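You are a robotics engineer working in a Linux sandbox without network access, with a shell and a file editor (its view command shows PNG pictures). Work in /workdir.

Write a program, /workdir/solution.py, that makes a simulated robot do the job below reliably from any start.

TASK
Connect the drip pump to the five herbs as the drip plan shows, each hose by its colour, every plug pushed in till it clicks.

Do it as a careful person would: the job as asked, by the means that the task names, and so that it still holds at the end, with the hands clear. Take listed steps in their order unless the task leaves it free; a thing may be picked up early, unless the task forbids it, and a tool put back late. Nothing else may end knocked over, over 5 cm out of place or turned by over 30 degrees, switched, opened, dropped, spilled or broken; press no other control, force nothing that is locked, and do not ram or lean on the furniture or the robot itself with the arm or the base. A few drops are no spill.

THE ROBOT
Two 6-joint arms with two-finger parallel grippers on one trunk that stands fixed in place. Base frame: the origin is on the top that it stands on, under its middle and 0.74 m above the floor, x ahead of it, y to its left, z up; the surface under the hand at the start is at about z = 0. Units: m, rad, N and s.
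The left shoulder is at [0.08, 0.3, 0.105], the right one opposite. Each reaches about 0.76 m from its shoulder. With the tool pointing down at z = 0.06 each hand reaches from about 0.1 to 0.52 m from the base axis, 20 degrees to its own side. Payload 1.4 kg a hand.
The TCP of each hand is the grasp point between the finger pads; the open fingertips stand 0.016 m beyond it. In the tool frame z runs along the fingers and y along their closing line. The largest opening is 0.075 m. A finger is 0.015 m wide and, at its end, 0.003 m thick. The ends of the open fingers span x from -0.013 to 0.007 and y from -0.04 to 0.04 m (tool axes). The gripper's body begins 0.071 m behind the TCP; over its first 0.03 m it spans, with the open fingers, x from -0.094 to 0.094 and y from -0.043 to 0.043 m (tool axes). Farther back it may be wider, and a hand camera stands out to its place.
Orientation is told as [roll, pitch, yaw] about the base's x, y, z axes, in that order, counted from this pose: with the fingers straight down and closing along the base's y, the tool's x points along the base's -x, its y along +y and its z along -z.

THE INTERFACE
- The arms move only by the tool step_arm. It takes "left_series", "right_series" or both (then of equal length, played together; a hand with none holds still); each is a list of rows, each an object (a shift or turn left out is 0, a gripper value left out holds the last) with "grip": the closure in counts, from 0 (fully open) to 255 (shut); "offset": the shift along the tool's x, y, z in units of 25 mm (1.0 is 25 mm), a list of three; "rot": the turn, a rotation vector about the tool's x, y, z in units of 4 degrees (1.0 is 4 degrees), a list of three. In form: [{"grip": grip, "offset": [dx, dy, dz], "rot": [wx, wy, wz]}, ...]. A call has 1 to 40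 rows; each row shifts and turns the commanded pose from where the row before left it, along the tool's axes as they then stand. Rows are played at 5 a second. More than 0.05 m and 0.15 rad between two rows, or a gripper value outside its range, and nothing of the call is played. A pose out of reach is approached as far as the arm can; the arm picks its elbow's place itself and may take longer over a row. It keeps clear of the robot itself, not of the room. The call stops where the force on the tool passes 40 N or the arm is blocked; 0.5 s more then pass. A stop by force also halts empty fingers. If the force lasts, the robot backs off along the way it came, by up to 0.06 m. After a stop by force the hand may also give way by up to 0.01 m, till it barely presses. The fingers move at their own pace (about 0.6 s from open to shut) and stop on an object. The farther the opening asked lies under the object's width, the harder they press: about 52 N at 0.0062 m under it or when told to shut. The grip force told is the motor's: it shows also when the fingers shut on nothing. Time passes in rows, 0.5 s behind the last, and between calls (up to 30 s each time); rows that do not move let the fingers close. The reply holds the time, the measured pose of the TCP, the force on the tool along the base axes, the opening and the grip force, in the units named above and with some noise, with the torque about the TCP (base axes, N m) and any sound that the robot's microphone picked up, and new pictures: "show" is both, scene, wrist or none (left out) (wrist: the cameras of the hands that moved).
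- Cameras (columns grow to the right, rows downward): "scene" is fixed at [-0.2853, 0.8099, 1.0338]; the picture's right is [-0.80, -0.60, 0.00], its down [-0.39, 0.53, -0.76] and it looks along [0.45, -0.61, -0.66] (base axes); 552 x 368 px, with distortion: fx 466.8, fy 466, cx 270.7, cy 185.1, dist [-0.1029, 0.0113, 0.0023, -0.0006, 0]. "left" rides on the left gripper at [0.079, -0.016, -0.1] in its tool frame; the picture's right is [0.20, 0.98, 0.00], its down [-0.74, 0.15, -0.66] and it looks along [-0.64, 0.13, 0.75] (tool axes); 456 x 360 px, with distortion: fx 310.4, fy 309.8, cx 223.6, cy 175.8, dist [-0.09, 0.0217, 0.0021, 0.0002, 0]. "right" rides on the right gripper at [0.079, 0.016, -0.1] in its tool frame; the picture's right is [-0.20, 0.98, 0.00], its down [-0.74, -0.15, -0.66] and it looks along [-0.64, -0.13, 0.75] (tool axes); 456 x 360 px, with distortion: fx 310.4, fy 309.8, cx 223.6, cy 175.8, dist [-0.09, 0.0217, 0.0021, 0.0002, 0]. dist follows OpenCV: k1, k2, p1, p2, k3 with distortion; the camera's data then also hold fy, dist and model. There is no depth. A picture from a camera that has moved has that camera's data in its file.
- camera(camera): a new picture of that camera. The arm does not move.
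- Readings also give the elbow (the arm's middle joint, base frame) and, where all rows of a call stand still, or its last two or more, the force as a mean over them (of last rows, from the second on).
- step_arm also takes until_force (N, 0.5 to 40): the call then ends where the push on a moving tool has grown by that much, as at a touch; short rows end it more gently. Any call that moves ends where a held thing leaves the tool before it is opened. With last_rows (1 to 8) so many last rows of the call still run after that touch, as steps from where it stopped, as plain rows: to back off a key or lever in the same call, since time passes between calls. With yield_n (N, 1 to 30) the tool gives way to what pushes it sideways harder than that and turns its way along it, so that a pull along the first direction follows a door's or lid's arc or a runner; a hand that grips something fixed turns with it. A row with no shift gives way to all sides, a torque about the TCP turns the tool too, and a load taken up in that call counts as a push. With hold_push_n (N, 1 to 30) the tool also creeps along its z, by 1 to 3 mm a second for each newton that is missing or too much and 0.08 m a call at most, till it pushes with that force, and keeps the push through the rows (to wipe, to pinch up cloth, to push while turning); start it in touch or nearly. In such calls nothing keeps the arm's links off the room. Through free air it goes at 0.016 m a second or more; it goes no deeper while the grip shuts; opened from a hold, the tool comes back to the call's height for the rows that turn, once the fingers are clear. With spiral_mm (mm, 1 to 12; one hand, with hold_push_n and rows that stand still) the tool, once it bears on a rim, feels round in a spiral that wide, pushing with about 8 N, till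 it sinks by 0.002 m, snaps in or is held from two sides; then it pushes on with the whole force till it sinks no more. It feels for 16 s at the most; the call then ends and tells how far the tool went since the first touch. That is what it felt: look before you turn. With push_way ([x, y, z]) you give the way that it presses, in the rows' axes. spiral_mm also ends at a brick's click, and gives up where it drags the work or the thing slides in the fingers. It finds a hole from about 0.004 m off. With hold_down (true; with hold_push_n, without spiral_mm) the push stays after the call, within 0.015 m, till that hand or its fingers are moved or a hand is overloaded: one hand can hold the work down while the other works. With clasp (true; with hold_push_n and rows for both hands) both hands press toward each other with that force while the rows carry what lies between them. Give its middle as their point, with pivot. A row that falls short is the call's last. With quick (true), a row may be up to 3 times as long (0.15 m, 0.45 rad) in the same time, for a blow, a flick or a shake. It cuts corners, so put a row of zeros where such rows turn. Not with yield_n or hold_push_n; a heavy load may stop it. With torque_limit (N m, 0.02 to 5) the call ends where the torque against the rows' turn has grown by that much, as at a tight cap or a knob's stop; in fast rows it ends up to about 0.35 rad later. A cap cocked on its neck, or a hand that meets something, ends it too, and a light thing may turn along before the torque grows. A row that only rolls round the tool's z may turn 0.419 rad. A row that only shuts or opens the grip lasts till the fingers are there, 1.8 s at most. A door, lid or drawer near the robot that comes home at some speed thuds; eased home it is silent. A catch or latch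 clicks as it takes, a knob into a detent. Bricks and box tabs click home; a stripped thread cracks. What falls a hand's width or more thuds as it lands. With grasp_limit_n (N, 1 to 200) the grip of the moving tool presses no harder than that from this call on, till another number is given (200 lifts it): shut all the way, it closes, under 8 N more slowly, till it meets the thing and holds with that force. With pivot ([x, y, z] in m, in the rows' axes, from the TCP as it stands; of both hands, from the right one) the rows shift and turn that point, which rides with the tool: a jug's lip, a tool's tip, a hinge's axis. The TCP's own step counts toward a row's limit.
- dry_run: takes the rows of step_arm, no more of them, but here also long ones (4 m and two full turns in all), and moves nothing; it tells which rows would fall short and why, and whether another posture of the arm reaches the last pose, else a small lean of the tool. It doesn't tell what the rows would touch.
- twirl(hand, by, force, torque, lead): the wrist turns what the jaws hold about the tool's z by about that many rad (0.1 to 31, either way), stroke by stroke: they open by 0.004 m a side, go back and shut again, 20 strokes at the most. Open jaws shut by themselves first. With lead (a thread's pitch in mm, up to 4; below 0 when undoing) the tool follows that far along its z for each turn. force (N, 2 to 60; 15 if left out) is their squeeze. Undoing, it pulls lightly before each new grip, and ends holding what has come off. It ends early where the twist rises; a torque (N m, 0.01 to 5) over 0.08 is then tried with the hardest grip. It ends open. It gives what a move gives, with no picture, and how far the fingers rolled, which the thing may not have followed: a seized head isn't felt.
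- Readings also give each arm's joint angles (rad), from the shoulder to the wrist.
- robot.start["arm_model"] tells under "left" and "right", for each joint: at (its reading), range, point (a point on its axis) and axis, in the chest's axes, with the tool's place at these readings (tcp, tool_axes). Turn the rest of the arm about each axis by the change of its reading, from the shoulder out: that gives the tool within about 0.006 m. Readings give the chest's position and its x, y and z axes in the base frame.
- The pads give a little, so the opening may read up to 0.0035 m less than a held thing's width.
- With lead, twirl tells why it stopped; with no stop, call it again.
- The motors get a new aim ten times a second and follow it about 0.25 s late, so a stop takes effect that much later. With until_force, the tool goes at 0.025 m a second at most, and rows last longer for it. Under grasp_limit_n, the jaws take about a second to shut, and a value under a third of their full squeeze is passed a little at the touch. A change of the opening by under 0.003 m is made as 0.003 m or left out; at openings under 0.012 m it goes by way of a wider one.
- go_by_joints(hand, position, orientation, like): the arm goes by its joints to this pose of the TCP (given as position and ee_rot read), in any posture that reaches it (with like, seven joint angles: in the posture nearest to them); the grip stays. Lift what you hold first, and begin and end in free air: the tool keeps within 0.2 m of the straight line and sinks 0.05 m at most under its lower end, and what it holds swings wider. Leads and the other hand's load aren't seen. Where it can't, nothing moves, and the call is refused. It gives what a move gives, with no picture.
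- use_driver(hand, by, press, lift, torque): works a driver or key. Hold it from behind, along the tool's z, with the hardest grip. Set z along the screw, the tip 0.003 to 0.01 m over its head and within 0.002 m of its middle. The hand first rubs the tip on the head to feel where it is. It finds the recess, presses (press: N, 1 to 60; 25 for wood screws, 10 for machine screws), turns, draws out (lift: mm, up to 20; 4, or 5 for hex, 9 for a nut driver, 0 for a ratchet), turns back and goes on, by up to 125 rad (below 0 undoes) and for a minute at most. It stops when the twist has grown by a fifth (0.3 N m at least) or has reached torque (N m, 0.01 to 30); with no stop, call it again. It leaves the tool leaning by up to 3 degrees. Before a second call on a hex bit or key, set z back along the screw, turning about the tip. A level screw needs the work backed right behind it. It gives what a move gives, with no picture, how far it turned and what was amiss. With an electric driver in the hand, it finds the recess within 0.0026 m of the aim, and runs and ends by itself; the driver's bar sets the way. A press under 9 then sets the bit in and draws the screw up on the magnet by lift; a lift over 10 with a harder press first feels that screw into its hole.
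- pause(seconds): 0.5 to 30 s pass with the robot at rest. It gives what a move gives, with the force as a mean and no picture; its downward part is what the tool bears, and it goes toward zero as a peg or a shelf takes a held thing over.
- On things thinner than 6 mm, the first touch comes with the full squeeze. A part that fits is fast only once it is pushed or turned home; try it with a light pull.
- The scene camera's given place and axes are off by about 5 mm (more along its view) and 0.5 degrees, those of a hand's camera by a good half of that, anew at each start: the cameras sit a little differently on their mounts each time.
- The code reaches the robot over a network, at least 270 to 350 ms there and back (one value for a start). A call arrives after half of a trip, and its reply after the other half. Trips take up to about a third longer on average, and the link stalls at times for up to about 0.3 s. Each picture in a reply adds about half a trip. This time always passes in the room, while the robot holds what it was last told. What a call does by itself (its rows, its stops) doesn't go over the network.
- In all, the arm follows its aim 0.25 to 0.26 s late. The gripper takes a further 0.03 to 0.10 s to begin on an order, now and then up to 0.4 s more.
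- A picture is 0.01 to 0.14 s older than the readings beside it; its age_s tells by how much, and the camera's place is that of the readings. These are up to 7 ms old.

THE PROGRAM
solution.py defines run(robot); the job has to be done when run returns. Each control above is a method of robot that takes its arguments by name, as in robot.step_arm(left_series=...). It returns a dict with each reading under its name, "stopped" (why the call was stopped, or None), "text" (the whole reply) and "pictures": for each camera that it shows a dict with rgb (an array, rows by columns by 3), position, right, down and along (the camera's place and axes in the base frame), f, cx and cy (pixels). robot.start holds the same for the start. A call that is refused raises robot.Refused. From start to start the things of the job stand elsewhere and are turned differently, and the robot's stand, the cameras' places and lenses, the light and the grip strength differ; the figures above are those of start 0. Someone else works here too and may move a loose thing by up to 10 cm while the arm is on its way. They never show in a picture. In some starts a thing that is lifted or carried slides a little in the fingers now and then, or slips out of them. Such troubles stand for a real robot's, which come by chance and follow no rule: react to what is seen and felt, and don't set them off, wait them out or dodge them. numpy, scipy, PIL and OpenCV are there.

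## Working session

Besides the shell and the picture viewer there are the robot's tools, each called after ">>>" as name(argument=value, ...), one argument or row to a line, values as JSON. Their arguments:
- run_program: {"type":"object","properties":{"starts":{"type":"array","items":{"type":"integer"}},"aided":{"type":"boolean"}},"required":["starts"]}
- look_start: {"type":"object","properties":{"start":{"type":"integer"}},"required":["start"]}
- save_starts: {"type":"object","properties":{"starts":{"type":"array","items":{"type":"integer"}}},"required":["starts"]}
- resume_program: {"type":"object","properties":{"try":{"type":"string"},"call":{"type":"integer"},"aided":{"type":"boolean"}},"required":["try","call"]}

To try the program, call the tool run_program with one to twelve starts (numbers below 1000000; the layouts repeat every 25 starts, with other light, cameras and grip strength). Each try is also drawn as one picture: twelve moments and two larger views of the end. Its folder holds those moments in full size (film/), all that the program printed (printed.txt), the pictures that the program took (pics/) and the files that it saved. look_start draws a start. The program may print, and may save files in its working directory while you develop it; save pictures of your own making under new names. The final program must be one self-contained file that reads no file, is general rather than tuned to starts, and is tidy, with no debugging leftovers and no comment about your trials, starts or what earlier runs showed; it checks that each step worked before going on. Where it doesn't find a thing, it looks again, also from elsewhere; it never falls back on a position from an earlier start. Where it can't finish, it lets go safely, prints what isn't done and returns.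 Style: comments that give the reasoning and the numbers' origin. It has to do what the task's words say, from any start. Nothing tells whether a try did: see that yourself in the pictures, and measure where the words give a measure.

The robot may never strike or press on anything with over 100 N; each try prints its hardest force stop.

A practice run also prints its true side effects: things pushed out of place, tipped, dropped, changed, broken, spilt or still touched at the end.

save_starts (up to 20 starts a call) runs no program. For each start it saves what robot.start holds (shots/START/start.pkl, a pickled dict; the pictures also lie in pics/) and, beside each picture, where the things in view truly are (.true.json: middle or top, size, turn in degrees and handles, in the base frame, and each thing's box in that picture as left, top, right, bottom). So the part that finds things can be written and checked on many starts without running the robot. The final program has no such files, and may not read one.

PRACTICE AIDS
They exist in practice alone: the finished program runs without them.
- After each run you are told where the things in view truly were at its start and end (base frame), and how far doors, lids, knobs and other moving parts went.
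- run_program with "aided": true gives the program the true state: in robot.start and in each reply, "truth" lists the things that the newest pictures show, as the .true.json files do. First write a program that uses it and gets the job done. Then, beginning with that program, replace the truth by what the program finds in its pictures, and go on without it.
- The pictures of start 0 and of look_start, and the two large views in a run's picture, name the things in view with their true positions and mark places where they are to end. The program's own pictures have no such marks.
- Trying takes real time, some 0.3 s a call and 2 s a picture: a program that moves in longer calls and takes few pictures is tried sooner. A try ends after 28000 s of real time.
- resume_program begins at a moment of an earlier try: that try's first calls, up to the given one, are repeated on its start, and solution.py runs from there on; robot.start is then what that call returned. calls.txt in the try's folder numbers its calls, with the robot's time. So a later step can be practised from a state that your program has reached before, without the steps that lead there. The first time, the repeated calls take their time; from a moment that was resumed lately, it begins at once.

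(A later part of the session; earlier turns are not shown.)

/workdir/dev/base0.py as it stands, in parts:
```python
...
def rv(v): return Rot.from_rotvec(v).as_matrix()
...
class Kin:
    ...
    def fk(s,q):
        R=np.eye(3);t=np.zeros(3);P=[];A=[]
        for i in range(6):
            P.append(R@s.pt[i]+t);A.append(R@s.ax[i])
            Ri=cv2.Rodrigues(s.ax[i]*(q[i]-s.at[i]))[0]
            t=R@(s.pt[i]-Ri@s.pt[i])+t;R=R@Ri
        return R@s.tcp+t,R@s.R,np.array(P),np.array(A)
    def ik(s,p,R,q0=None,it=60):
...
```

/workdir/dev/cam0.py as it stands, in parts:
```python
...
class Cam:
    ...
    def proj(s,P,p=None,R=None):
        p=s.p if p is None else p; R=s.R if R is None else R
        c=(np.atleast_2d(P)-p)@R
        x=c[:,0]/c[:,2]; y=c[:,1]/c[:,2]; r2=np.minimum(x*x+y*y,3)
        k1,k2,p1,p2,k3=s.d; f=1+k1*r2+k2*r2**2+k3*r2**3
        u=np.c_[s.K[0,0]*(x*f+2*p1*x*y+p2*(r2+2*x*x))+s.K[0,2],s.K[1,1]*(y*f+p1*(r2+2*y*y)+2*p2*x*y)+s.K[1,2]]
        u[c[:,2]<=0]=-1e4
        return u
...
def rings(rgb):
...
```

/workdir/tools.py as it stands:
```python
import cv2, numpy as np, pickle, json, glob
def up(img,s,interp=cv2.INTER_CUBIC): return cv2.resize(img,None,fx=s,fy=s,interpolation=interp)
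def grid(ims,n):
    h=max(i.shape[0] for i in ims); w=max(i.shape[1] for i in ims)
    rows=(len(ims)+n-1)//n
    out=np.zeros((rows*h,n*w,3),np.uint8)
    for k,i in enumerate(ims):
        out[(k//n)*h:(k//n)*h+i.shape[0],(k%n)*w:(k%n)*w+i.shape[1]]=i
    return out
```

>>> run_program(
  starts=[5,11,18,0],
  aided=true,
)

```text
start 5: the program ran to its end; ended at 148 s after 51 calls; force stops 0; side effects: none; picture: runs/005_start5/film.png
truly, at the start (base frame, m): blue hose middle [0.323, 0.145, 0.004]; blue plug middle [0.318, 0.379, 0.008], turned 39.0 degrees; blue plug middle [0.328, -0.09, 0.008], turned 74.0 degrees; yellow hose middle [0.16, 0.091, 0.004]; yellow plug middle [0.179, 0.325, 0.008], turned 27.0 degrees; yellow plug middle [0.141, -0.143, 0.008], turned 45.0 degrees; red hose middle [0.375, 0.06, 0.004]; red plug middle [0.367, 0.294, 0.008], turned 59.0 degrees; red plug middle [0.384, -0.175, 0.008], turned 57.0 degrees; white hose middle [0.229, -0.031, 0.004]; white plug middle [0.24, 0.204, 0.008], turned 12.0 degrees; white plug middle [0.218, -0.265, 0.008], turned 7.0 degrees; green hose middle [0.304, -0.04, 0.006]; green plug middle [0.35, 0.19, 0.008], turned -102.0 degrees; green plug middle [0.277, -0.273, 0.008], turned 161.0 degrees
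truly, at the end (base frame, m): blue hose middle [0.323, 0.145, 0.004]; blue plug middle [0.328, -0.09, 0.008], turned 74.0 degrees; yellow hose middle [0.16, 0.091, 0.004]; yellow plug middle [0.179, 0.325, 0.008], turned 27.0 degrees; yellow plug middle [0.141, -0.143, 0.008], turned 45.0 degrees; red hose middle [0.375, 0.06, 0.004]; red plug middle [0.384, -0.175, 0.008], turned 57.0 degrees; white hose middle [0.229, -0.031, 0.004]; white plug middle [0.24, 0.204, 0.008], turned 12.0 degrees; white plug middle [0.218, -0.265, 0.008], turned 7.0 degrees; green hose middle [0.304, -0.04, 0.006]; green plug middle [0.277, -0.273, 0.008], turned 161.0 degrees

start 11: the program ran to its end; ended at 152 s after 51 calls; force stops 0; side effects: none; picture: runs/005_start11/film.png
truly, at the start (base frame, m): blue hose middle [0.267, 0.004, 0.004]; blue plug middle [0.263, 0.238, 0.008], turned 40.0 degrees; blue plug middle [0.272, -0.23, 0.008], turned 39.0 degrees; yellow hose middle [0.153, -0.035, 0.004]; yellow plug middle [0.156, 0.199, 0.008], turned 31.0 degrees; yellow plug middle [0.15, -0.27, 0.008], turned 49.0 degrees; red hose middle [0.371, 0.079, 0.004]; red plug middle [0.364, 0.313, 0.008], turned 111.0 degrees; red plug middle [0.379, -0.156, 0.008], turned 19.0 degrees; white hose middle [0.205, 0.116, 0.004]; white plug middle [0.172, 0.349, 0.008], turned 23.0 degrees; white plug middle [0.238, -0.116, 0.008], turned 17.0 degrees; green hose middle [0.298, 0.098, 0.004]; green plug middle [0.282, 0.332, 0.008], turned 11.0 degrees; green plug middle [0.312, -0.136, 0.008], turned 16.0 degrees
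truly, at the end (base frame, m): blue hose middle [0.267, 0.004, 0.004]; blue plug middle [0.263, 0.238, 0.008], turned 40.0 degrees; blue plug middle [0.272, -0.23, 0.008], turned 39.0 degrees; yellow hose middle [0.153, -0.035, 0.004]; yellow plug middle [0.15, -0.27, 0.008], turned 49.0 degrees; red hose middle [0.371, 0.079, 0.004]; red plug middle [0.364, 0.313, 0.008], turned 111.0 degrees; red plug middle [0.379, -0.156, 0.008], turned 19.0 degrees; white hose middle [0.205, 0.116, 0.004]; white plug middle [0.172, 0.349, 0.008], turned 23.0 degrees; white plug middle [0.238, -0.116, 0.008], turned 17.0 degrees; green hose middle [0.298, 0.098, 0.004]; green plug middle [0.282, 0.332, 0.008], turned 11.0 degrees; green plug middle [0.312, -0.136, 0.008], turned 16.0 degrees

start 18: the program ran to its end; ended at 151 s after 51 calls; force stops 0; side effects: none; picture: runs/005_start18/film.png
truly, at the start (base frame, m): blue hose middle [0.278, -0.044, 0.004]; blue plug middle [0.245, 0.186, 0.008], turned 17.0 degrees; blue plug middle [0.345, -0.268, 0.008], turned 68.0 degrees; yellow hose middle [0.147, 0.007, 0.004]; yellow plug middle [0.121, 0.24, 0.008], turned 38.0 degrees; yellow plug middle [0.174, -0.226, 0.008], turned 56.0 degrees; red hose middle [0.358, -0.055, 0.004]; red plug middle [0.332, 0.178, 0.008], turned 57.0 degrees; red plug middle [0.382, -0.288, 0.008], turned 35.0 degrees; white hose middle [0.261, -0.081, 0.006]; white plug middle [0.285, 0.152, 0.008], turned -17.0 degrees; white plug middle [0.26, -0.315, 0.008], turned 113.0 degrees; green hose middle [0.287, 0.047, 0.006]; green plug middle [0.272, 0.277, 0.008], turned 20.0 degrees; green plug middle [0.232, -0.176, 0.008], turned -115.0 degrees
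truly, at the end (base frame, m): blue hose middle [0.278, -0.044, 0.004]; blue plug middle [0.245, 0.186, 0.008], turned 17.0 degrees; blue plug middle [0.345, -0.268, 0.008], turned 68.0 degrees; yellow hose middle [0.147, 0.007, 0.004]; yellow plug middle [0.121, 0.24, 0.008], turned 38.0 degrees; yellow plug middle [0.174, -0.226, 0.008], turned 56.0 degrees; red hose middle [0.358, -0.055, 0.004]; red plug middle [0.382, -0.288, 0.008], turned 35.0 degrees; white hose middle [0.261, -0.081, 0.006]; white plug middle [0.285, 0.152, 0.008], turned -17.0 degrees; white plug middle [0.26, -0.315, 0.008], turned 113.0 degrees; green hose middle [0.287, 0.047, 0.006]; green plug middle [0.232, -0.176, 0.008], turned -115.0 degrees

start 0: the program ran to its end; ended at 150 s after 51 calls; force stops 0; side effects: none; picture: runs/005_start0/film.png
truly, at the start (base frame, m): blue hose middle [0.397, -0.14, 0.004]; blue plug middle [0.401, -0.375, 0.008], turned 39.0 degrees; yellow hose middle [0.17, 0.051, 0.004]; yellow plug middle [0.205, 0.283, 0.008], turned 23.0 degrees; yellow plug middle [0.136, -0.181, 0.008], turned 41.0 degrees; red hose middle [0.372, -0.038, 0.004]; red plug middle [0.364, 0.196, 0.008], turned 111.0 degrees; red plug middle [0.381, -0.272, 0.008], turned 20.0 degrees; white hose middle [0.224, -0.104, 0.004]; white plug middle [0.238, 0.13, 0.008], turned 12.0 degrees; white plug middle [0.211, -0.339, 0.008], turned 6.0 degrees; green hose middle [0.32, -0.032, 0.004]; green plug middle [0.305, 0.202, 0.008], turned 11.0 degrees; green plug middle [0.333, -0.267, 0.008], turned 15.0 degrees
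truly, at the end (base frame, m): blue hose middle [0.397, -0.14, 0.004]; blue plug middle [0.393, 0.094, 0.008], turned 40.0 degrees; blue plug middle [0.401, -0.375, 0.008], turned 39.0 degrees; yellow hose middle [0.17, 0.051, 0.004]; yellow plug middle [0.205, 0.283, 0.008], turned 23.0 degrees; yellow plug middle [0.136, -0.181, 0.008], turned 41.0 degrees; red hose middle [0.372, -0.038, 0.004]; red plug middle [0.364, 0.196, 0.008], turned 111.0 degrees; red plug middle [0.381, -0.272, 0.008], turned 20.0 degrees; white hose middle [0.224, -0.104, 0.004]; white plug middle [0.238, 0.13, 0.008], turned 12.0 degrees; white plug middle [0.211, -0.339, 0.008], turned 6.0 degrees; green hose middle [0.32, -0.032, 0.004]; green plug middle [0.305, 0.202, 0.008], turned 11.0 degrees; green plug middle [0.333, -0.267, 0.008], turned 15.0 degrees
```

```bash
cd /workdir; cat runs/005_start*/printed.txt | head; python3 -c "
from tools import *
st,log=pickle.load(open('runs/005_start5/log.pkl','rb'))
ims=[list(r['pictures'].values())[0]['rgb'][:,:,::-1] for t,c,r in log if t in('left','right')]
ims=ims[0:22:4]+ims[22::4]
r=log[-1][2]
cv2.imwrite('tmp/a.png',grid(ims,4))
cv2.imwrite('tmp/b.png',grid([up(r['pictures']['left']['rgb'][::-1,::-1,::-1],1.5),up(r['pictures']['scene']['rgb'][:,:,::-1],1.5)],2))
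"
```

```text
(no output)
```

View /workdir/tmp/a.png

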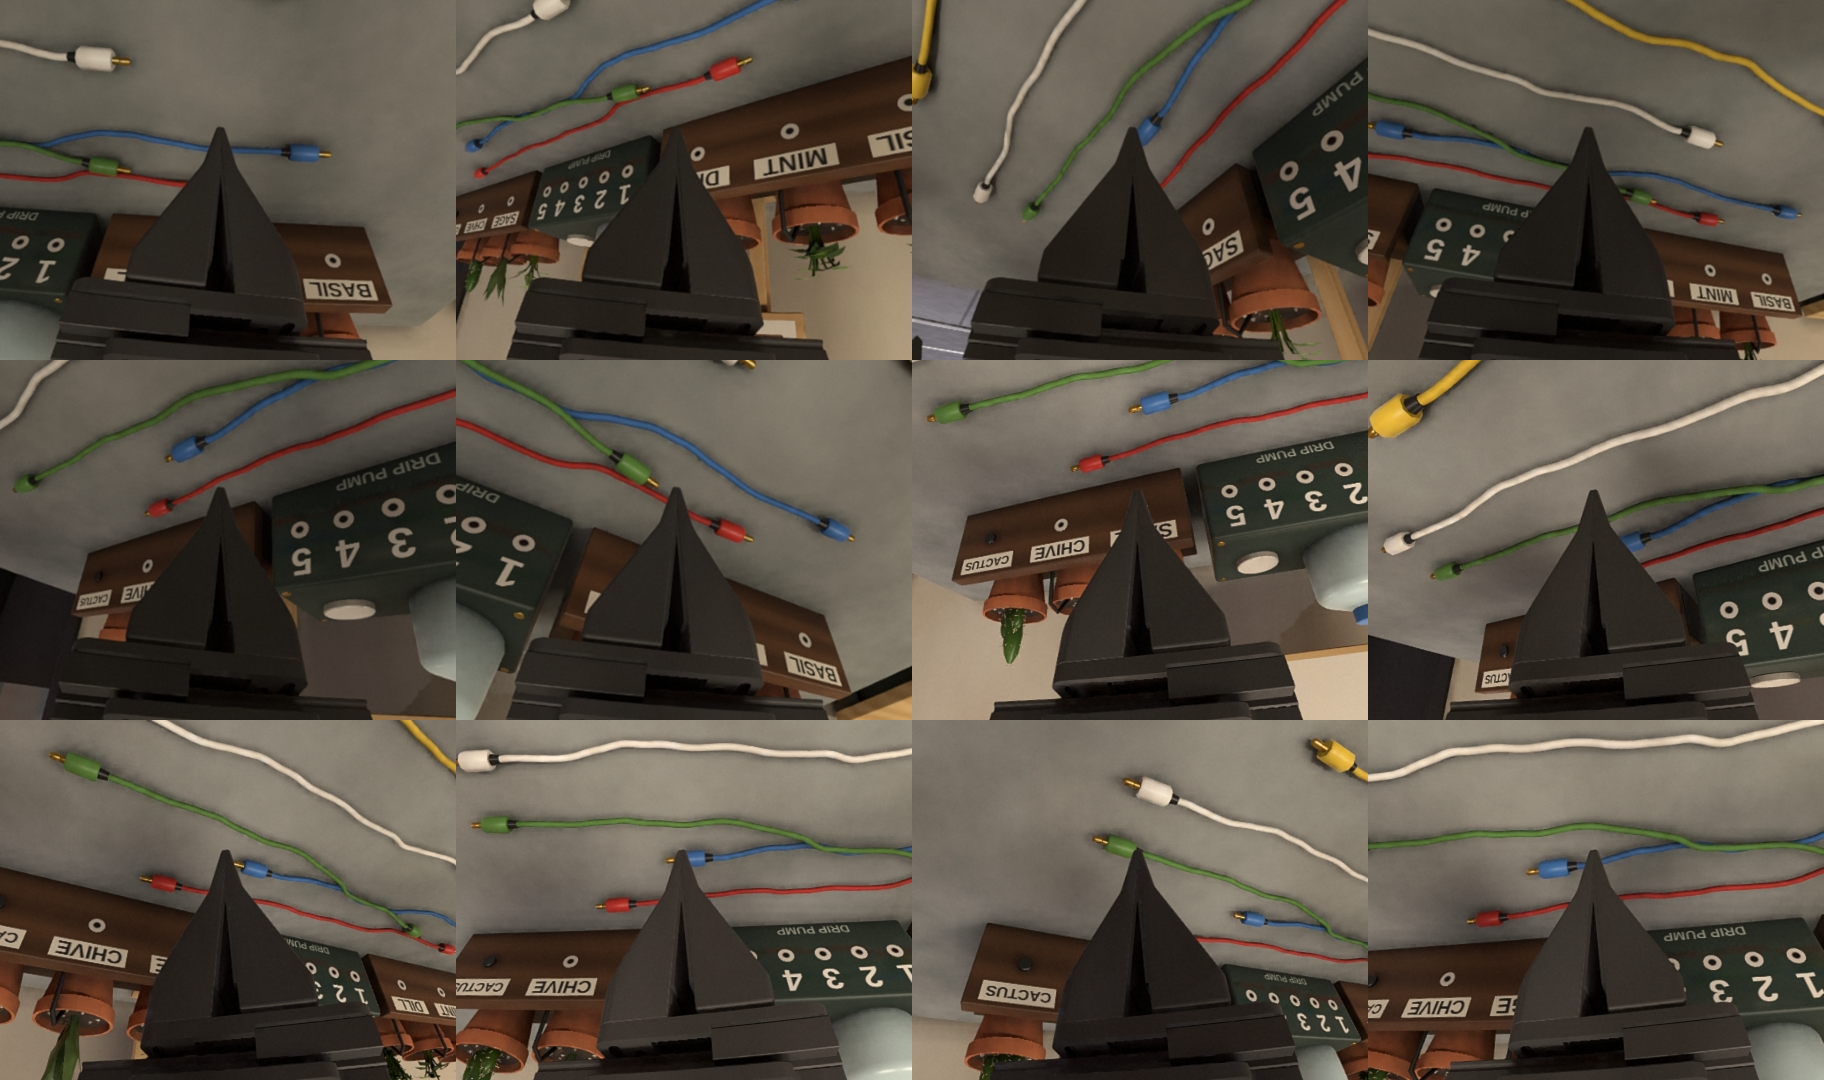

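View /workdir/tmp/b.png

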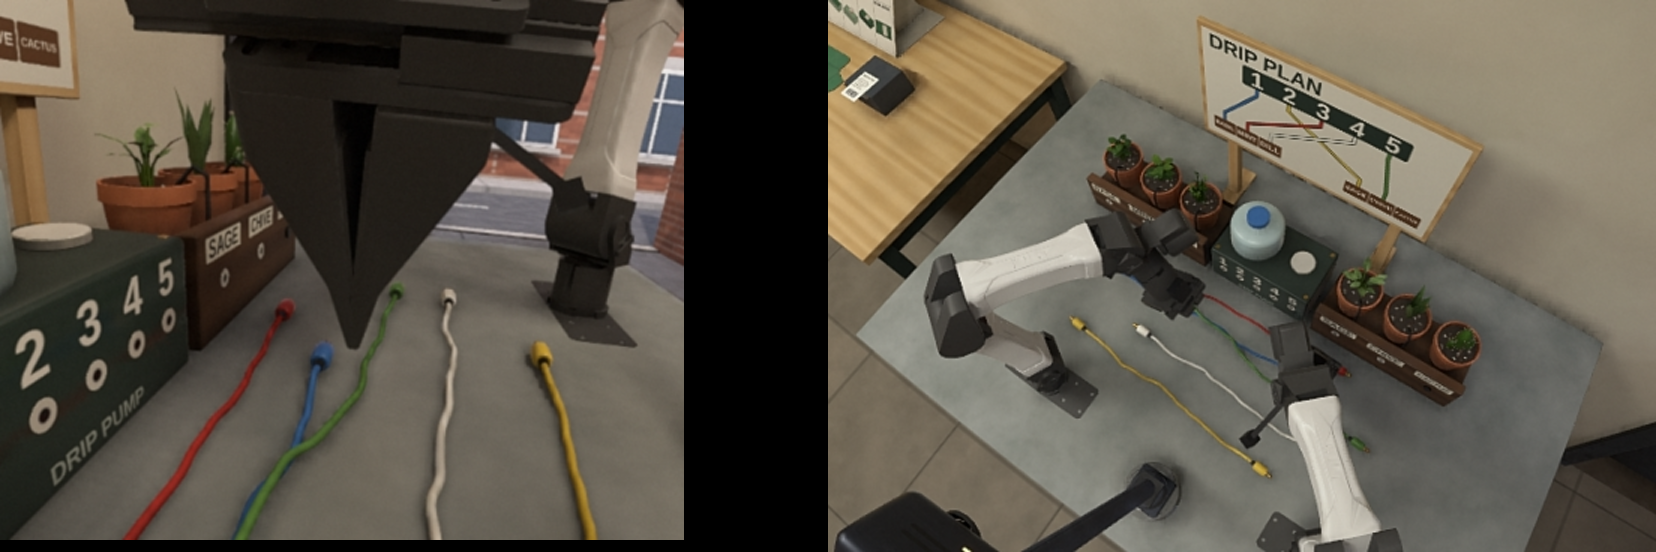

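```bash
cd /workdir; cat > tmp/col.py <<'EOF'
from dev.base0 import *
from dev.cam0 import *
from tools import *
outs=[]
for s in (5,11,18,0):
  st,log=pickle.load(open(f'runs/005_start{s}/log.pkl','rb'))
  for h in ('left','right'):
    H=np.zeros((300,300,3),np.float64);N=np.zeros((300,300))
    tabs=[]
    for t,c,r in log:
        if t!=h: continue
        cam=Cam(r['pictures'][h])
        yy,xx=np.mgrid[:360,:456]
        uv=np.c_[xx.ravel(),yy.ravel()]
        d=cam.ray(uv);P=cam.onz(uv,0)
        m=((d[:,2]<0)&(P[:,0]<.39)&(P[:,0]>.1)&(abs(P[:,1])<.45)).reshape(360,456)&(yy<125)
        px=cv2.GaussianBlur(cam.rgb.astype(np.float32),(0,0),.7)[m]+4
        if len(px)<1000: continue
        tab=np.median(px,0); tabs.append(tab)
        px=px/tab
        a=np.log(px[:,0]/px[:,1]); b=np.log(px[:,2]/px[:,1])
        i=np.clip((a*70+130).astype(int),0,299); j=np.clip((b*70+180).astype(int),0,299)
        np.add.at(H,(j,i),px*110); np.add.at(N,(j,i),1)
    print(s,h,np.mean(tabs,0).round(),np.std(tabs,0).round(),(np.array(tabs)/np.array(tabs)[:,1:2]).std(0).round(3))
    im=np.clip(H/np.maximum(N,1)[...,None],0,255)*np.clip(np.log1p(N)/3,0,1)[...,None]
    im=im.astype(np.uint8)[:,:,::-1].copy()
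    for k in np.arange(-2,2.1,.5):
        cv2.line(im,(int(130+70*k),0),(int(130+70*k),6),(255,255,255));cv2.line(im,(0,int(180+70*k)),(6,int(180+70*k)),(255,255,255))
    cv2.drawMarker(im,(130,180),(255,0,255),0,6)
    outs.append(up(im,1.3))
cv2.imwrite('tmp/a.png',grid(outs,4))
EOF
python3 tmp/col.py
```

```text
5 left [107. 101.  90.] [7. 7. 6.] [0.005 0.    0.008]
5 right [137. 128. 114.] [9. 8. 7.] [0.004 0.    0.006]
11 left [122. 117. 107.] [6. 6. 6.] [0.003 0.    0.006]
11 right [141. 130. 117.] [8. 8. 7.] [0.004 0.    0.008]
18 left [110. 104.  94.] [5. 5. 5.] [0.005 0.    0.007]
18 right [129. 123. 111.] [9. 9. 7.] [0.006 0.    0.011]
0 left [123. 120. 108.] [7. 6. 6.] [0.005 0.    0.005]
0 right [151. 135. 120.] [9. 8. 7.] [0.003 0.    0.005]
```

View /workdir/tmp/a.png

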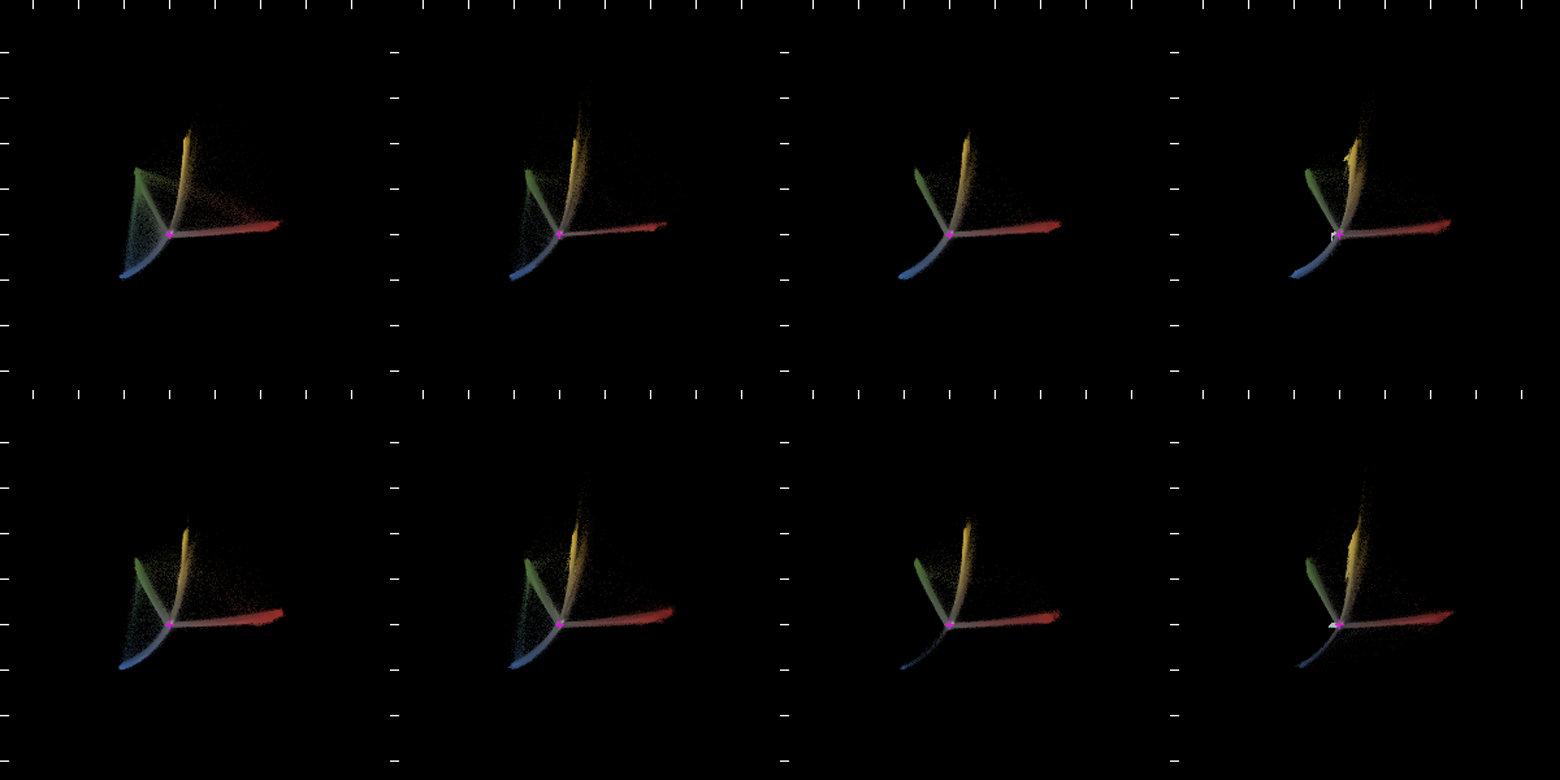

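```bash
cd /workdir; cat > dev/plug0.py <<'EOF'
import numpy as np, cv2
from scipy.optimize import least_squares
CHROMA={'red':(1.15,-.12),'green':(-.35,-.68),'blue':(-.5,.45),'yellow':(.2,-1.0)}
COLS=['red','green','blue','yellow','white']
def classes(cam,tab):
    px=(cv2.GaussianBlur(cam.rgb.astype(np.float32),(0,0),.6)+4)/tab.astype(np.float32)
    a=np.log(px[...,0]/px[...,1]);b=np.log(px[...,2]/px[...,1]);v=px.max(2)
    out={}
    for c,(ca,cb) in CHROMA.items():
        n=np.hypot(ca,cb);t=(a*ca+b*cb)/n**2;off=np.abs(a*cb-b*ca)/n
        out[c]=np.clip((t-.2)/.5,0,1)*np.clip((.17+.12*t-off)/.08,0,1)*np.clip((v-.15)/.1,0,1)
    sat=np.hypot(a,b)
    out['white']=np.clip((px.min(2)-1.05)/.3,0,1)*np.clip((.25-sat)/.1,0,1)
    out['dark']=np.clip((.6-v)/.25,0,1)
    return out
def table_colour(cam):
    h,w=cam.rgb.shape[:2]
    yy,xx=np.mgrid[2:h:4,2:w:4];uv=np.c_[xx.ravel(),yy.ravel()]
    d=cam.ray(uv);P=cam.onz(uv,0)
    m=(d[:,2]<0)&(P[:,0]<.39)&(P[:,0]>.1)&(abs(P[:,1])<.5)
    px=cv2.blur(cam.rgb,(3,3))[yy.ravel(),xx.ravel()][m].astype(float)+4
    px=px[px.min(1)>65]
    return np.median(px,0) if len(px)>100 else None
def cover(o,D,c,a,pix):
    """soft silhouettes; D rays (n,3)"""
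    cs=D@a; sn=np.sqrt(np.maximum(1-cs*cs,1e-6))
    rel=o-c
    e=np.abs(D@np.cross(rel,a))/sn
    s0=(rel@a-cs*(D@rel))/sn   # axial coordinate times sin
    def cyl(s1,s2,r,bev):
        hh=np.sqrt(np.maximum((r-bev)**2-e*e,0))*np.abs(cs)
        m1=e-r+bev; m2=np.maximum((s1+bev)*sn-s0,s0-(s2-bev)*sn)-hh
        sd=np.hypot(np.maximum(m1,0),np.maximum(m2,0))+np.minimum(np.maximum(m1,m2),0)-bev
        return 1/(1+np.exp(np.clip(sd/pix,-30,30)))
    bar=cyl(-.013,.013,.008,.0012);pin=cyl(.011,.027,.003,.002);col=cyl(-.020,-.012,.004,.0005);hose=cyl(-.028,-.020,.003,.0005)
    if cs.mean()<0:
        pin=cyl(.013,.027,.003,.002);col=col*(1-bar);hose=hose*(1-col)*(1-bar);bar=bar*(1-pin)
    else:
        pin=pin*(1-bar);col=cyl(-.020,-.013,.004,.0005)*(1-hose);bar=bar*(1-col)*(1-hose)
    return bar,pin,col,hose
def axis(yaw,pitch=0): return np.array([np.cos(yaw)*np.cos(pitch),np.sin(yaw)*np.cos(pitch),np.sin(pitch)])
def find_plugs(cam,cl,colour,z=.008):
    p=cl[colour];f=cam.K[0,0];H,W=p.shape
    dt=cv2.distanceTransform((p>.4).astype(np.uint8),cv2.DIST_L2,5)
    dts=cv2.GaussianBlur(dt,(0,0),1.)
    ys,xs=np.nonzero((dts>=cv2.dilate(dts,np.ones((5,5))))&(dt>1.5))
    if not len(ys): return []
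    uv=np.c_[xs,ys];P=cam.onz(uv,z);dist=np.linalg.norm(P-cam.p,axis=1)
    rel=dt[ys,xs]*((P-cam.p)@cam.R[:,2])/f/.008
    ok=(cam.ray(uv)[:,2]<0)&(P[:,0]<.46)&(P[:,0]>0)&(abs(P[:,1])<.6)&(rel>.6)&(rel<1.7)
    res=[];tried=[]
    for i in sorted(np.flatnonzero(ok),key=lambda i:-rel[i]):
        if any(np.linalg.norm(P[i]-t)<.012 for t in tried): continue
        tried.append(P[i])
        r=int(.034*f/dist[i]*1.15)+2;st=max(1,r//22)
        yy,xx=np.mgrid[max(0,ys[i]-r):min(H,ys[i]+r+1):st,max(0,xs[i]-r):min(W,xs[i]+r+1):st]
        yy=yy.ravel();xx=xx.ravel();D=cam.ray(np.c_[xx,yy]);pix=.5*dist[i]/f
        ob=p[yy,xx];oy=cl['yellow'][yy,xx];od=cl['dark'][yy,xx]
        other=np.max([cl[k][yy,xx] for k in COLS if k not in(colour,'yellow')],0)
        w=1-.8*np.maximum(other,od)
        def resid(x,soft=1):
            bar,pin,col,hose=cover(cam.p,D,np.array([x[0],x[1],z]),axis(x[2]),pix*soft)
            if colour=='yellow': return np.r_[w*(np.minimum(bar+pin+hose,1)-ob),.7*col*(1-od)]
            return np.r_[w*(bar+hose-ob),w*(pin-oy),.7*col*(1-od)]
        yaws=np.radians(np.arange(0,360,20))
        sc=np.array([(resid([P[i,0],P[i,1],y],2)**2).sum() for y in yaws])
        y0=yaws[sc.argmin()];best=None
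        for y in (y0,y0+np.pi):
            s=least_squares(resid,[P[i,0],P[i,1],y],x_scale=[.002,.002,.1],diff_step=None,max_nfev=12,ftol=1e-3)
            if best is None or s.cost<best.cost: best=s
        x=best.x;c=np.array([x[0],x[1],z])
        bar,pin,col,hose=cover(cam.p,D,c,axis(x[2]),pix)
        fill=(bar*ob).sum()/max(bar.sum(),1)
        pf=(pin*oy).sum()/max(pin.sum(),1);cf=(col*od).sum()/max(col.sum(),1)
        u=cam.proj(np.array([c,c+.027*axis(x[2]),c-.02*axis(x[2])]))
        edge=min(u.min(),W-1-u[:,0].max(),H-1-u[:,1].max())
        res.append(dict(c=c,yaw=x[2],fill=fill,pin=pf,col=cf,uv=u,dist=dist[i],edge=edge,colour=colour))
    return res
EOF
cat > tmp/det.py <<'EOF'
from dev.base0 import *
from dev.cam0 import *
from dev.plug0 import *
from tools import *
ims=[];data={}
for s in (5,11,18,0):
  st,log=pickle.load(open(f'runs/005_start{s}/log.pkl','rb'))
  truth={}
  for t,c,r in log:
      for o in r['truth']:
          if 'plug' in o['name']: truth[(o['name'].split()[0],o['centre'][1]>0)]=np.array(o['centre'])
  obs=[];t0=time.time()
  for t,c,r in log:
    for h,pic in r['pictures'].items():
        if t not in('left','right','park'): continue
        cam=Cam(pic);tab=table_colour(cam)
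        if tab is None: continue
        cl=classes(cam,tab);im=up(cam.rgb[:,:,::-1],1)
        pl=[q for c in COLS for q in find_plugs(cam,cl,c)]
        for q in pl:
            u=q['uv'].round().astype(int)
            cv2.line(im,tuple(u[1]),tuple(u[2]),(255,0,255));cv2.circle(im,tuple(u[1]),2,(255,255,0))
            cv2.putText(im,'%d %d %d'%(q['fill']*10,q['pin']*10,q['col']*10),tuple(u[0]+[-20,25]),0,.4,(255,255,255))
            q['mid']=cam.proj(q['c']+.0035*axis(q['yaw']))[0]
        rg=rings(cam.rgb) if h!='scene' else []
        for o in rg: cv2.drawMarker(im,(int(o[0]+.5),int(o[1]+.5)),(0,0,255),0,5)
        obs.append(dict(h=h,cam=cam,plugs=pl,rings=rg,r={k:v for k,v in r.items() if k!='pictures'},cmd=c))
        ims.append(im[:360,:456])
  print(time.time()-t0)
  data[s]=(st,truth,obs)
pickle.dump(data,open('tmp/obs.pkl','wb'))
cv2.imwrite('tmp/a.png',grid(ims[1::12],4))
EOF
python3 tmp/det.py
```

```text
15.323546648025513
15.554419994354248
15.769893407821655
15.75108814239502
```

View /workdir/tmp/a.png

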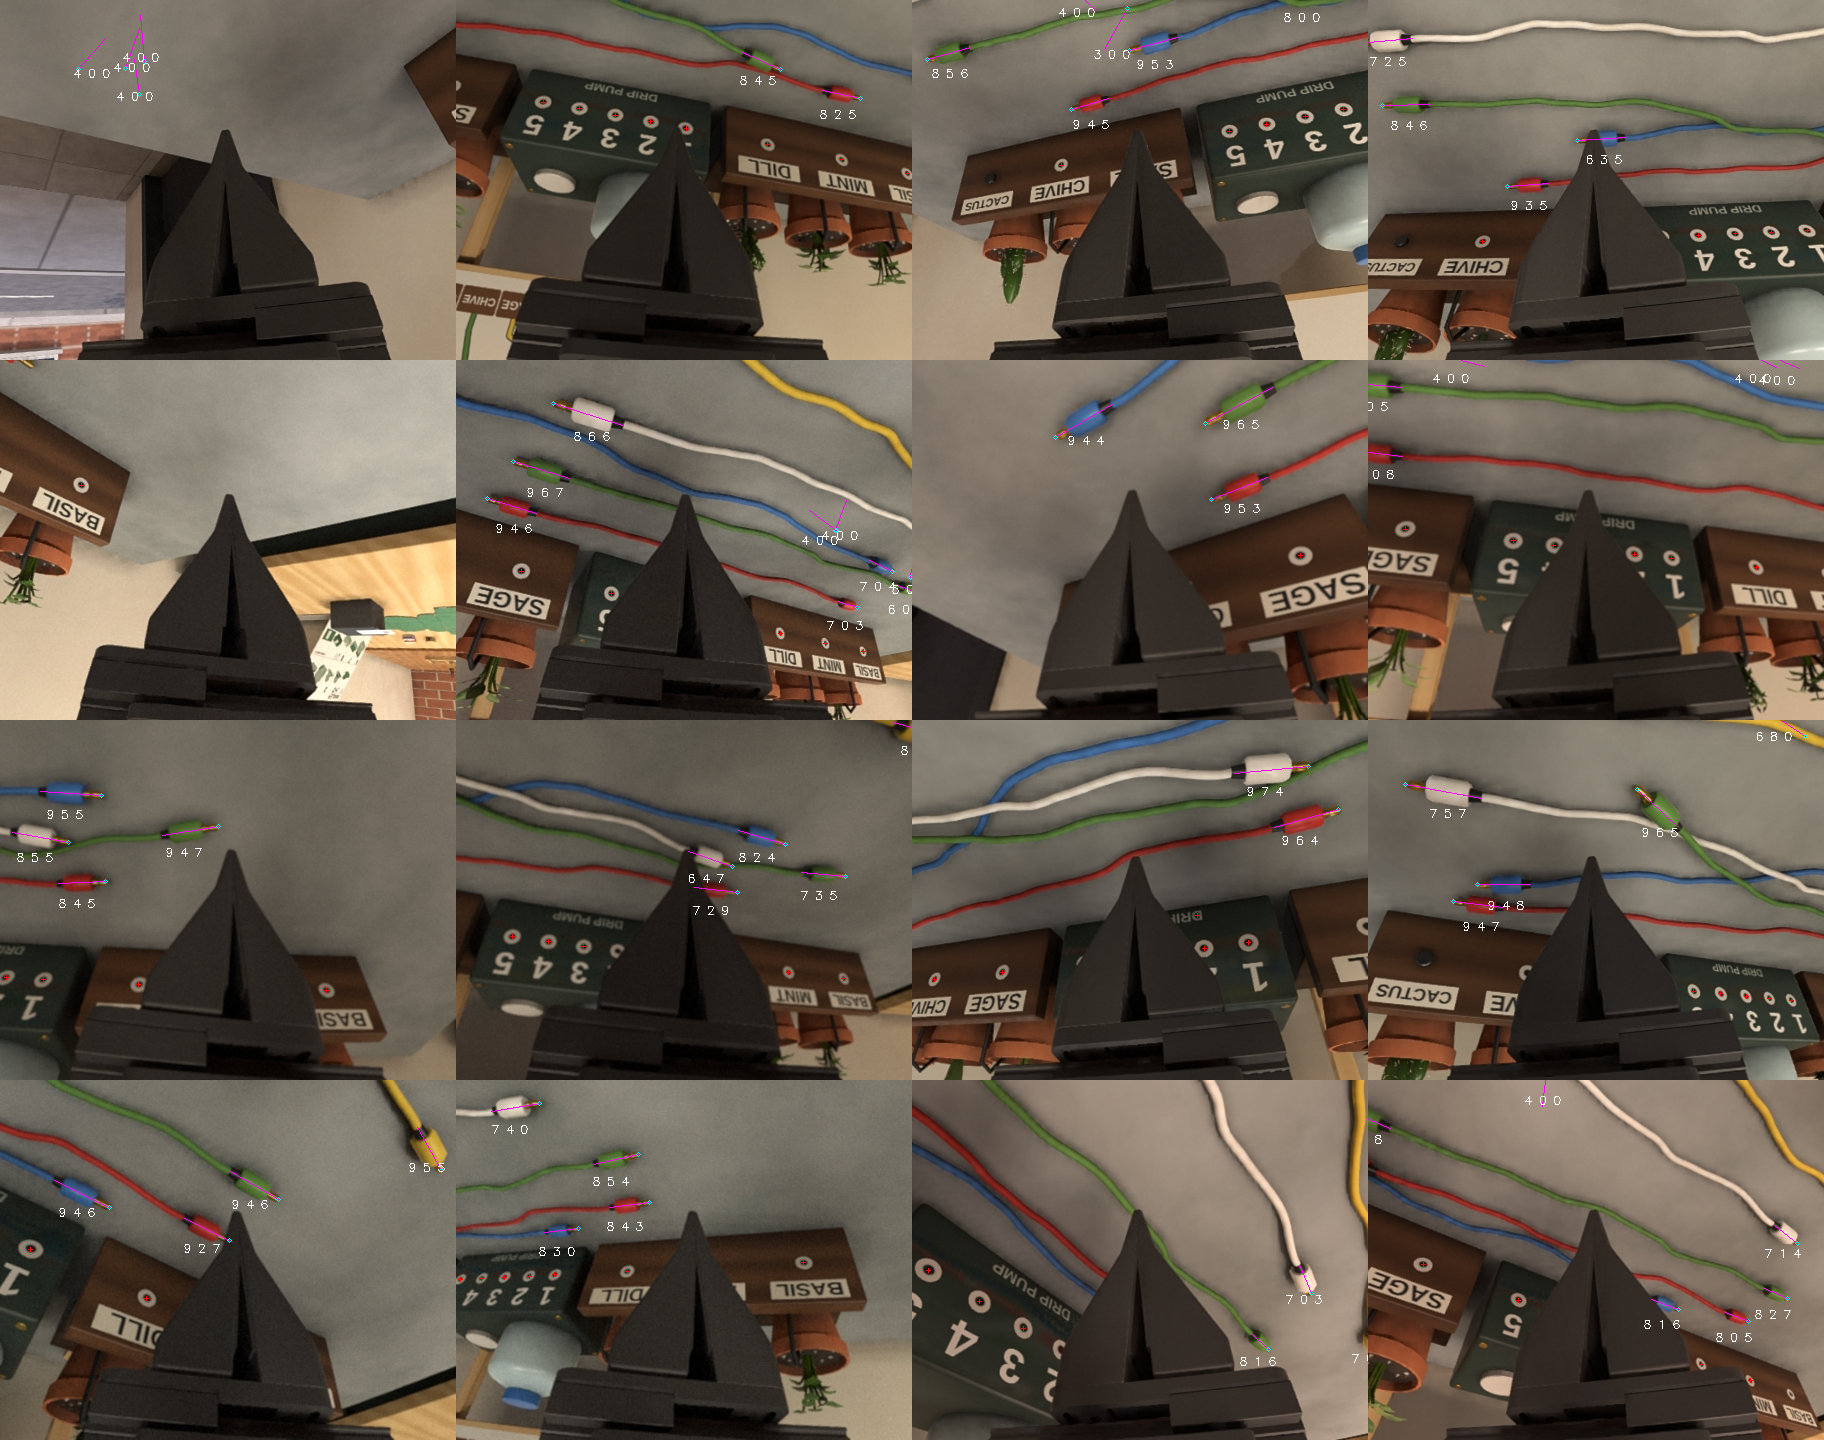

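```bash
cd /workdir; cat > tmp/ba.py <<'EOF'
from dev.base0 import *
from dev.cam0 import *
from scipy.optimize import least_squares
import sys
np.set_printoptions(precision=2,suppress=True,linewidth=170)
data=pickle.load(open('tmp/obs.pkl','rb'))
def grav(k,q):
    p,R,P,A=k.fk(q)
    ms=[(1,1.2,(P[1]+P[2])/2),(2,1.0,(P[2]+P[3])/2),(3,.45,(P[3]+P[4])/2),(4,.4,P[5]),(5,.6,p+R@[-.04,0,-.11])]
    return np.array([sum(m*np.cross(c-P[j],[0,0,-9.8])@A[j] for l,m,c in ms if l>=j) for j in range(6)])
def campose(o,k,x,extra=None):
    q=o['q'];dq=x[:6]+x[12:18]*o['g']+x[18:24]*o['sg']+x[24:30]*o['dirn']
    if extra is not None: dq=dq+extra
    p1,R1,_,_=k.fk(q+dq);p0,Rr=o['fk']
    dR=R1@Rr.T;cam=o['cam']
    p=p1+dR@(cam.p-p0)+R1@x[6:9];R=rv(R1@x[9:12])@dR@cam.R
    return p,R
out={}
for s,(st,truth,obs) in data.items():
  K={h:Kin(st,h) for h in('left','right')}
  obs=[o for o in obs if o['h']!='scene']
  for o in obs:
    h=o['h'];k=K[h];o['q']=np.array(o['r'][h+'_joint angles'])[k.idx];o['fk']=k.fk(o['q'])[:2];o['g']=grav(k,o['q']);o['sg']=np.tanh(o['g']/.05)
    qc,_=k.ik(*o['cmd'][h],o['q']);o['dirn']=np.tanh((qc-o['q'])/.002)
    o['pl']=[(truth[(q['colour'],q['c'][1]>0)],q['mid']) for q in o['plugs'] if q['fill']>.7 and q['edge']>0 and q['col']>.2 and (q['colour'],q['c'][1]>0) in truth and np.linalg.norm(truth[(q['colour'],q['c'][1]>0)]-q['c'])<.1]
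    o['rg']=[]
  def solve(sig,X0,S):
    def res(X,full=True):
        r=[];Sx=X[60:].reshape(-1,3)
        for o in obs:
            x=X[:30] if o['h']=='left' else X[30:60]
            pts=[a for a,b in o['pl']]+[Sx[i] for i,u in o['rg']];uv=[b for a,b in o['pl']]+[u for i,u in o['rg']]
            if not pts: continue
            p,R=campose(o,K[o['h']],x)
            r.append((o['cam'].proj(np.array(pts),p,R)-uv).ravel())
        r=np.concatenate(r)
        return np.r_[r,X[:60]/np.r_[sig,sig]] if full else r
    so=least_squares(res,np.r_[X0,S.ravel()],loss='soft_l1',f_scale=2,x_scale=.01,max_nfev=15)
    r=res(so.x,False)
    return so.x[:60],so.x[60:].reshape(-1,3),np.sqrt(np.mean(np.minimum(r*r,100)))
  base=np.r_[[.05]*6,[.003]*3,[.006]*3]
  X,_,e=solve(np.r_[base,[1e-5]*18],np.zeros(60),np.zeros((0,3)))
  print('start',s,'plugs only',e)
  pts=[]
  for o in obs:
    p,R=campose(o,K[o['h']],X[:30] if o['h']=='left' else X[30:])
    for g in o['rings']:
        d=R@o['cam'].R.T@o['cam'].ray(g[:2])[0];P=p+d*(.055-p[2])/d[2]
        if .4<P[0]<.5: pts.append((o,g,P))
  ys=np.array([P[1] for _,_,P in pts])
  nom=np.array([.38,.28,.18,.08,.04,0,-.04,-.08,-.18,-.28])
  y0=min(np.arange(-.12,.12,.002),key=lambda y:np.minimum(np.abs(ys[:,None]-y-nom).min(1),.02).sum())
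  for o,g,P in pts:
    i=np.abs(P[1]-y0-nom).argmin()
    if abs(P[1]-y0-nom[i])<.02+.01*(abs(nom[i])>.1): o['rg'].append((i,g[:2]))
  S=np.c_[[.44]*10,nom+y0,[.055]*10]
  for name,sig in (('off',np.r_[base,[1e-5]*18]),('comp',np.r_[base,[.02]*6,[1e-5]*12]),('comp+lash',np.r_[base,[.02]*6,[.01]*6,[1e-5]*6]),('all',np.r_[base,[.02]*6,[.01]*12])):
    X,S,e=solve(sig,X,S);print(name,round(e,2))
    if name in('off','all'):
      for x in (X[:30],X[30:]):
        print('   off',np.degrees(x[:6]),'cam',x[6:9]*1000,np.degrees(x[9:12]))
        if name=='all': print('      c',np.degrees(x[12:18]),'lash',np.degrees(x[18:24]),'dir',np.degrees(x[24:]))
  print((S*1000).T.round(1))
EOF
time python3 tmp/ba.py
```

```text
start 5 plugs only 1.6234830347340794
off 1.46
   off [-0.05  0.9  -0.35 -0.61 -1.54 -2.19] cam [ 1.35  6.69 -5.52] [ 0.07 -0.09 -0.09]
   off [-2.33  2.95 -0.62  2.24 -1.3   3.44] cam [ -1.97  -2.4  -13.36] [-0.03 -0.16  0.11]
comp 1.4
comp+lash 1.4
all 1.33
   off [-0.08 -0.11  1.23 -1.39 -1.5  -2.16] cam [ 0.15  5.3  -6.04] [-0.06  0.01 -0.08]
      c [-0.    0.08 -0.18  0.31 -0.01  0.01] lash [-0.   -0.    0.05  0.3   0.05  0.03] dir [-0.05 -0.02 -0.01 -0.01 -0.04  0.02]
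   off [-2.19  2.7  -6.63  2.87 -1.21  3.51] cam [-0.51 -2.12 -7.01] [ 0.14 -0.37  0.08]
      c [-0.    0.01  1.02  0.   -0.67 -0.01] lash [-0.    0.1  -0.18  0.28  0.11 -0.03] dir [-0.09 -0.11 -0.05  0.13 -0.13 -0.  ]
[[ 429.9  431.3  431.3  430.5  430.4  430.1  429.5  429.8  432.2  431.4]
 [ 427.7  329.8  230.1  130.1   90.1   50.2   10.5  -29.2 -130.4 -230.5]
 [  48.9   48.2   48.5   48.7   48.7   48.8   49.3   49.3   47.8   47.8]]
start 11 plugs only 1.3164013662547995
off 1.34
   off [-0.89  1.39 -0.69  0.21 -2.05 -0.96] cam [ 5.94  0.6  -6.47] [ 0.04 -0.58 -0.08]
   off [-0.94  1.54  0.08  0.46  1.56 -3.01] cam [-2.91  8.87 -5.58] [ 1.29 -0.11 -0.12]
comp 1.21
comp+lash 1.21
all 1.16
   off [-0.71  0.15 -0.92 -0.44 -2.04 -0.75] cam [ 3.7   0.82 -4.49] [-0.12 -0.35 -0.03]
      c [ 0.    0.07  0.17  0.6   0.46 -0.  ] lash [-0.    0.01 -0.04  0.4  -0.06 -0.01] dir [-0.07  0.03  0.03 -0.01 -0.06 -0.09]
   off [-0.64  2.02 -3.9   0.68  1.6  -2.9 ] cam [-3.79  5.79 -5.72] [ 0.83  0.16 -0.18]
      c [ 0.   -0.05  0.69 -0.31 -0.17 -0.01] lash [ 0.    0.08 -0.13  0.29  0.11 -0.05] dir [-0.11  0.01  0.05  0.07  0.03  0.06]
[[ 429.8  429.2  430.8  430.7  430.4  430.7  430.2  429.7  431.8  433.4]
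 [ 430.1  329.6  229.7  129.8   90.1   50.1    9.9  -29.8 -130.6 -232.5]
 [  47.6   48.5   47.9   48.    48.2   47.9   48.3   48.6   47.3   46.3]]
start 18 plugs only 1.8024665728565583
off 1.97
   off [-1.28  3.17 -2.51  2.88  1.13 -1.28] cam [ 2.72 -5.24 -4.19] [-0.33 -0.97  0.2 ]
   off [-1.74  1.77 -0.6   1.68  0.13 -2.7 ] cam [ 1.86  5.57 -5.01] [ 0.78 -0.24 -0.08]
comp 1.58
comp+lash 1.57
all 1.54
   off [-1.1   3.43 -4.31  3.07  1.11 -1.07] cam [ 0.97 -2.69 -2.08] [ 0.1  -0.18  0.1 ]
      c [ 0.   -0.08  0.26  0.08  0.71 -0.02] lash [-0.    0.12 -0.14  0.35 -0.3  -0.1 ] dir [ 0.02 -0.05  0.04 -0.06 -0.02 -0.06]
   off [-1.34  2.51 -3.19  1.84  0.16 -2.55] cam [ 0.72  2.54 -2.32] [ 0.49 -0.12 -0.08]
      c [ 0.   -0.06  0.33  1.21 -0.65  0.  ] lash [-0.    0.09 -0.11  0.34  0.11  0.02] dir [ 0.   -0.2  -0.12 -0.01 -0.01  0.12]
[[ 433.   433.6  432.2  431.9  432.1  432.   432.5  432.5  433.   432.4]
 [ 439.6  335.7  232.4  130.9   90.6   49.9    9.9  -30.6 -130.5 -230.1]
 [  46.2   46.5   47.3   47.3   47.    46.7   46.5   46.6   46.1   46.4]]
start 0 plugs only 1.9683607884443983
off 1.85
   off [-2.78  2.71 -1.76  3.05 -2.81  2.37] cam [-0.88 -4.81 -7.98] [0.15 0.08 0.06]
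   off [-1.24  1.48  0.5   1.11  0.65 -1.43] cam [-4.47 -0.42 -8.35] [ 0.33 -0.2  -0.02]
comp 1.71
comp+lash 1.66
all 1.64
   off [-2.53  2.25 -2.34  0.15 -2.82  2.39] cam [-1.24 -2.6  -4.34] [ 0.16 -0.03  0.03]
      c [ 0.22  0.01  0.09  0.92  0.79 -0.02] lash [ 3.26  0.08 -0.09  2.92 -0.06 -0.09] dir [-0.05 -0.03 -0.02 -0.03 -0.   -0.07]
   off [-0.85  1.74 -2.47  2.04  0.77 -1.13] cam [-3.44 -1.66 -1.1 ] [ 0.27 -0.49  0.02]
      c [ 0.2  -0.02  0.31  1.07  0.92 -0.01] lash [ 1.94  0.07 -0.09  0.17  0.05 -0.07] dir [ 0.04 -0.11 -0.04 -0.02 -0.03  0.08]
[[ 431.1  432.5  431.   430.8  430.1  429.5  430.3  430.4  430.7  430.6]
 [ 386.2  282.7  180.4   79.5   39.1   -0.9  -40.3  -80.  -179.7 -280.1]
 [  47.1   48.2   49.5   49.4   49.7   50.    49.4   48.9   48.8   49.1]]
real	1m33.655s
user	1m45.697s
sys	0m0.212s
```

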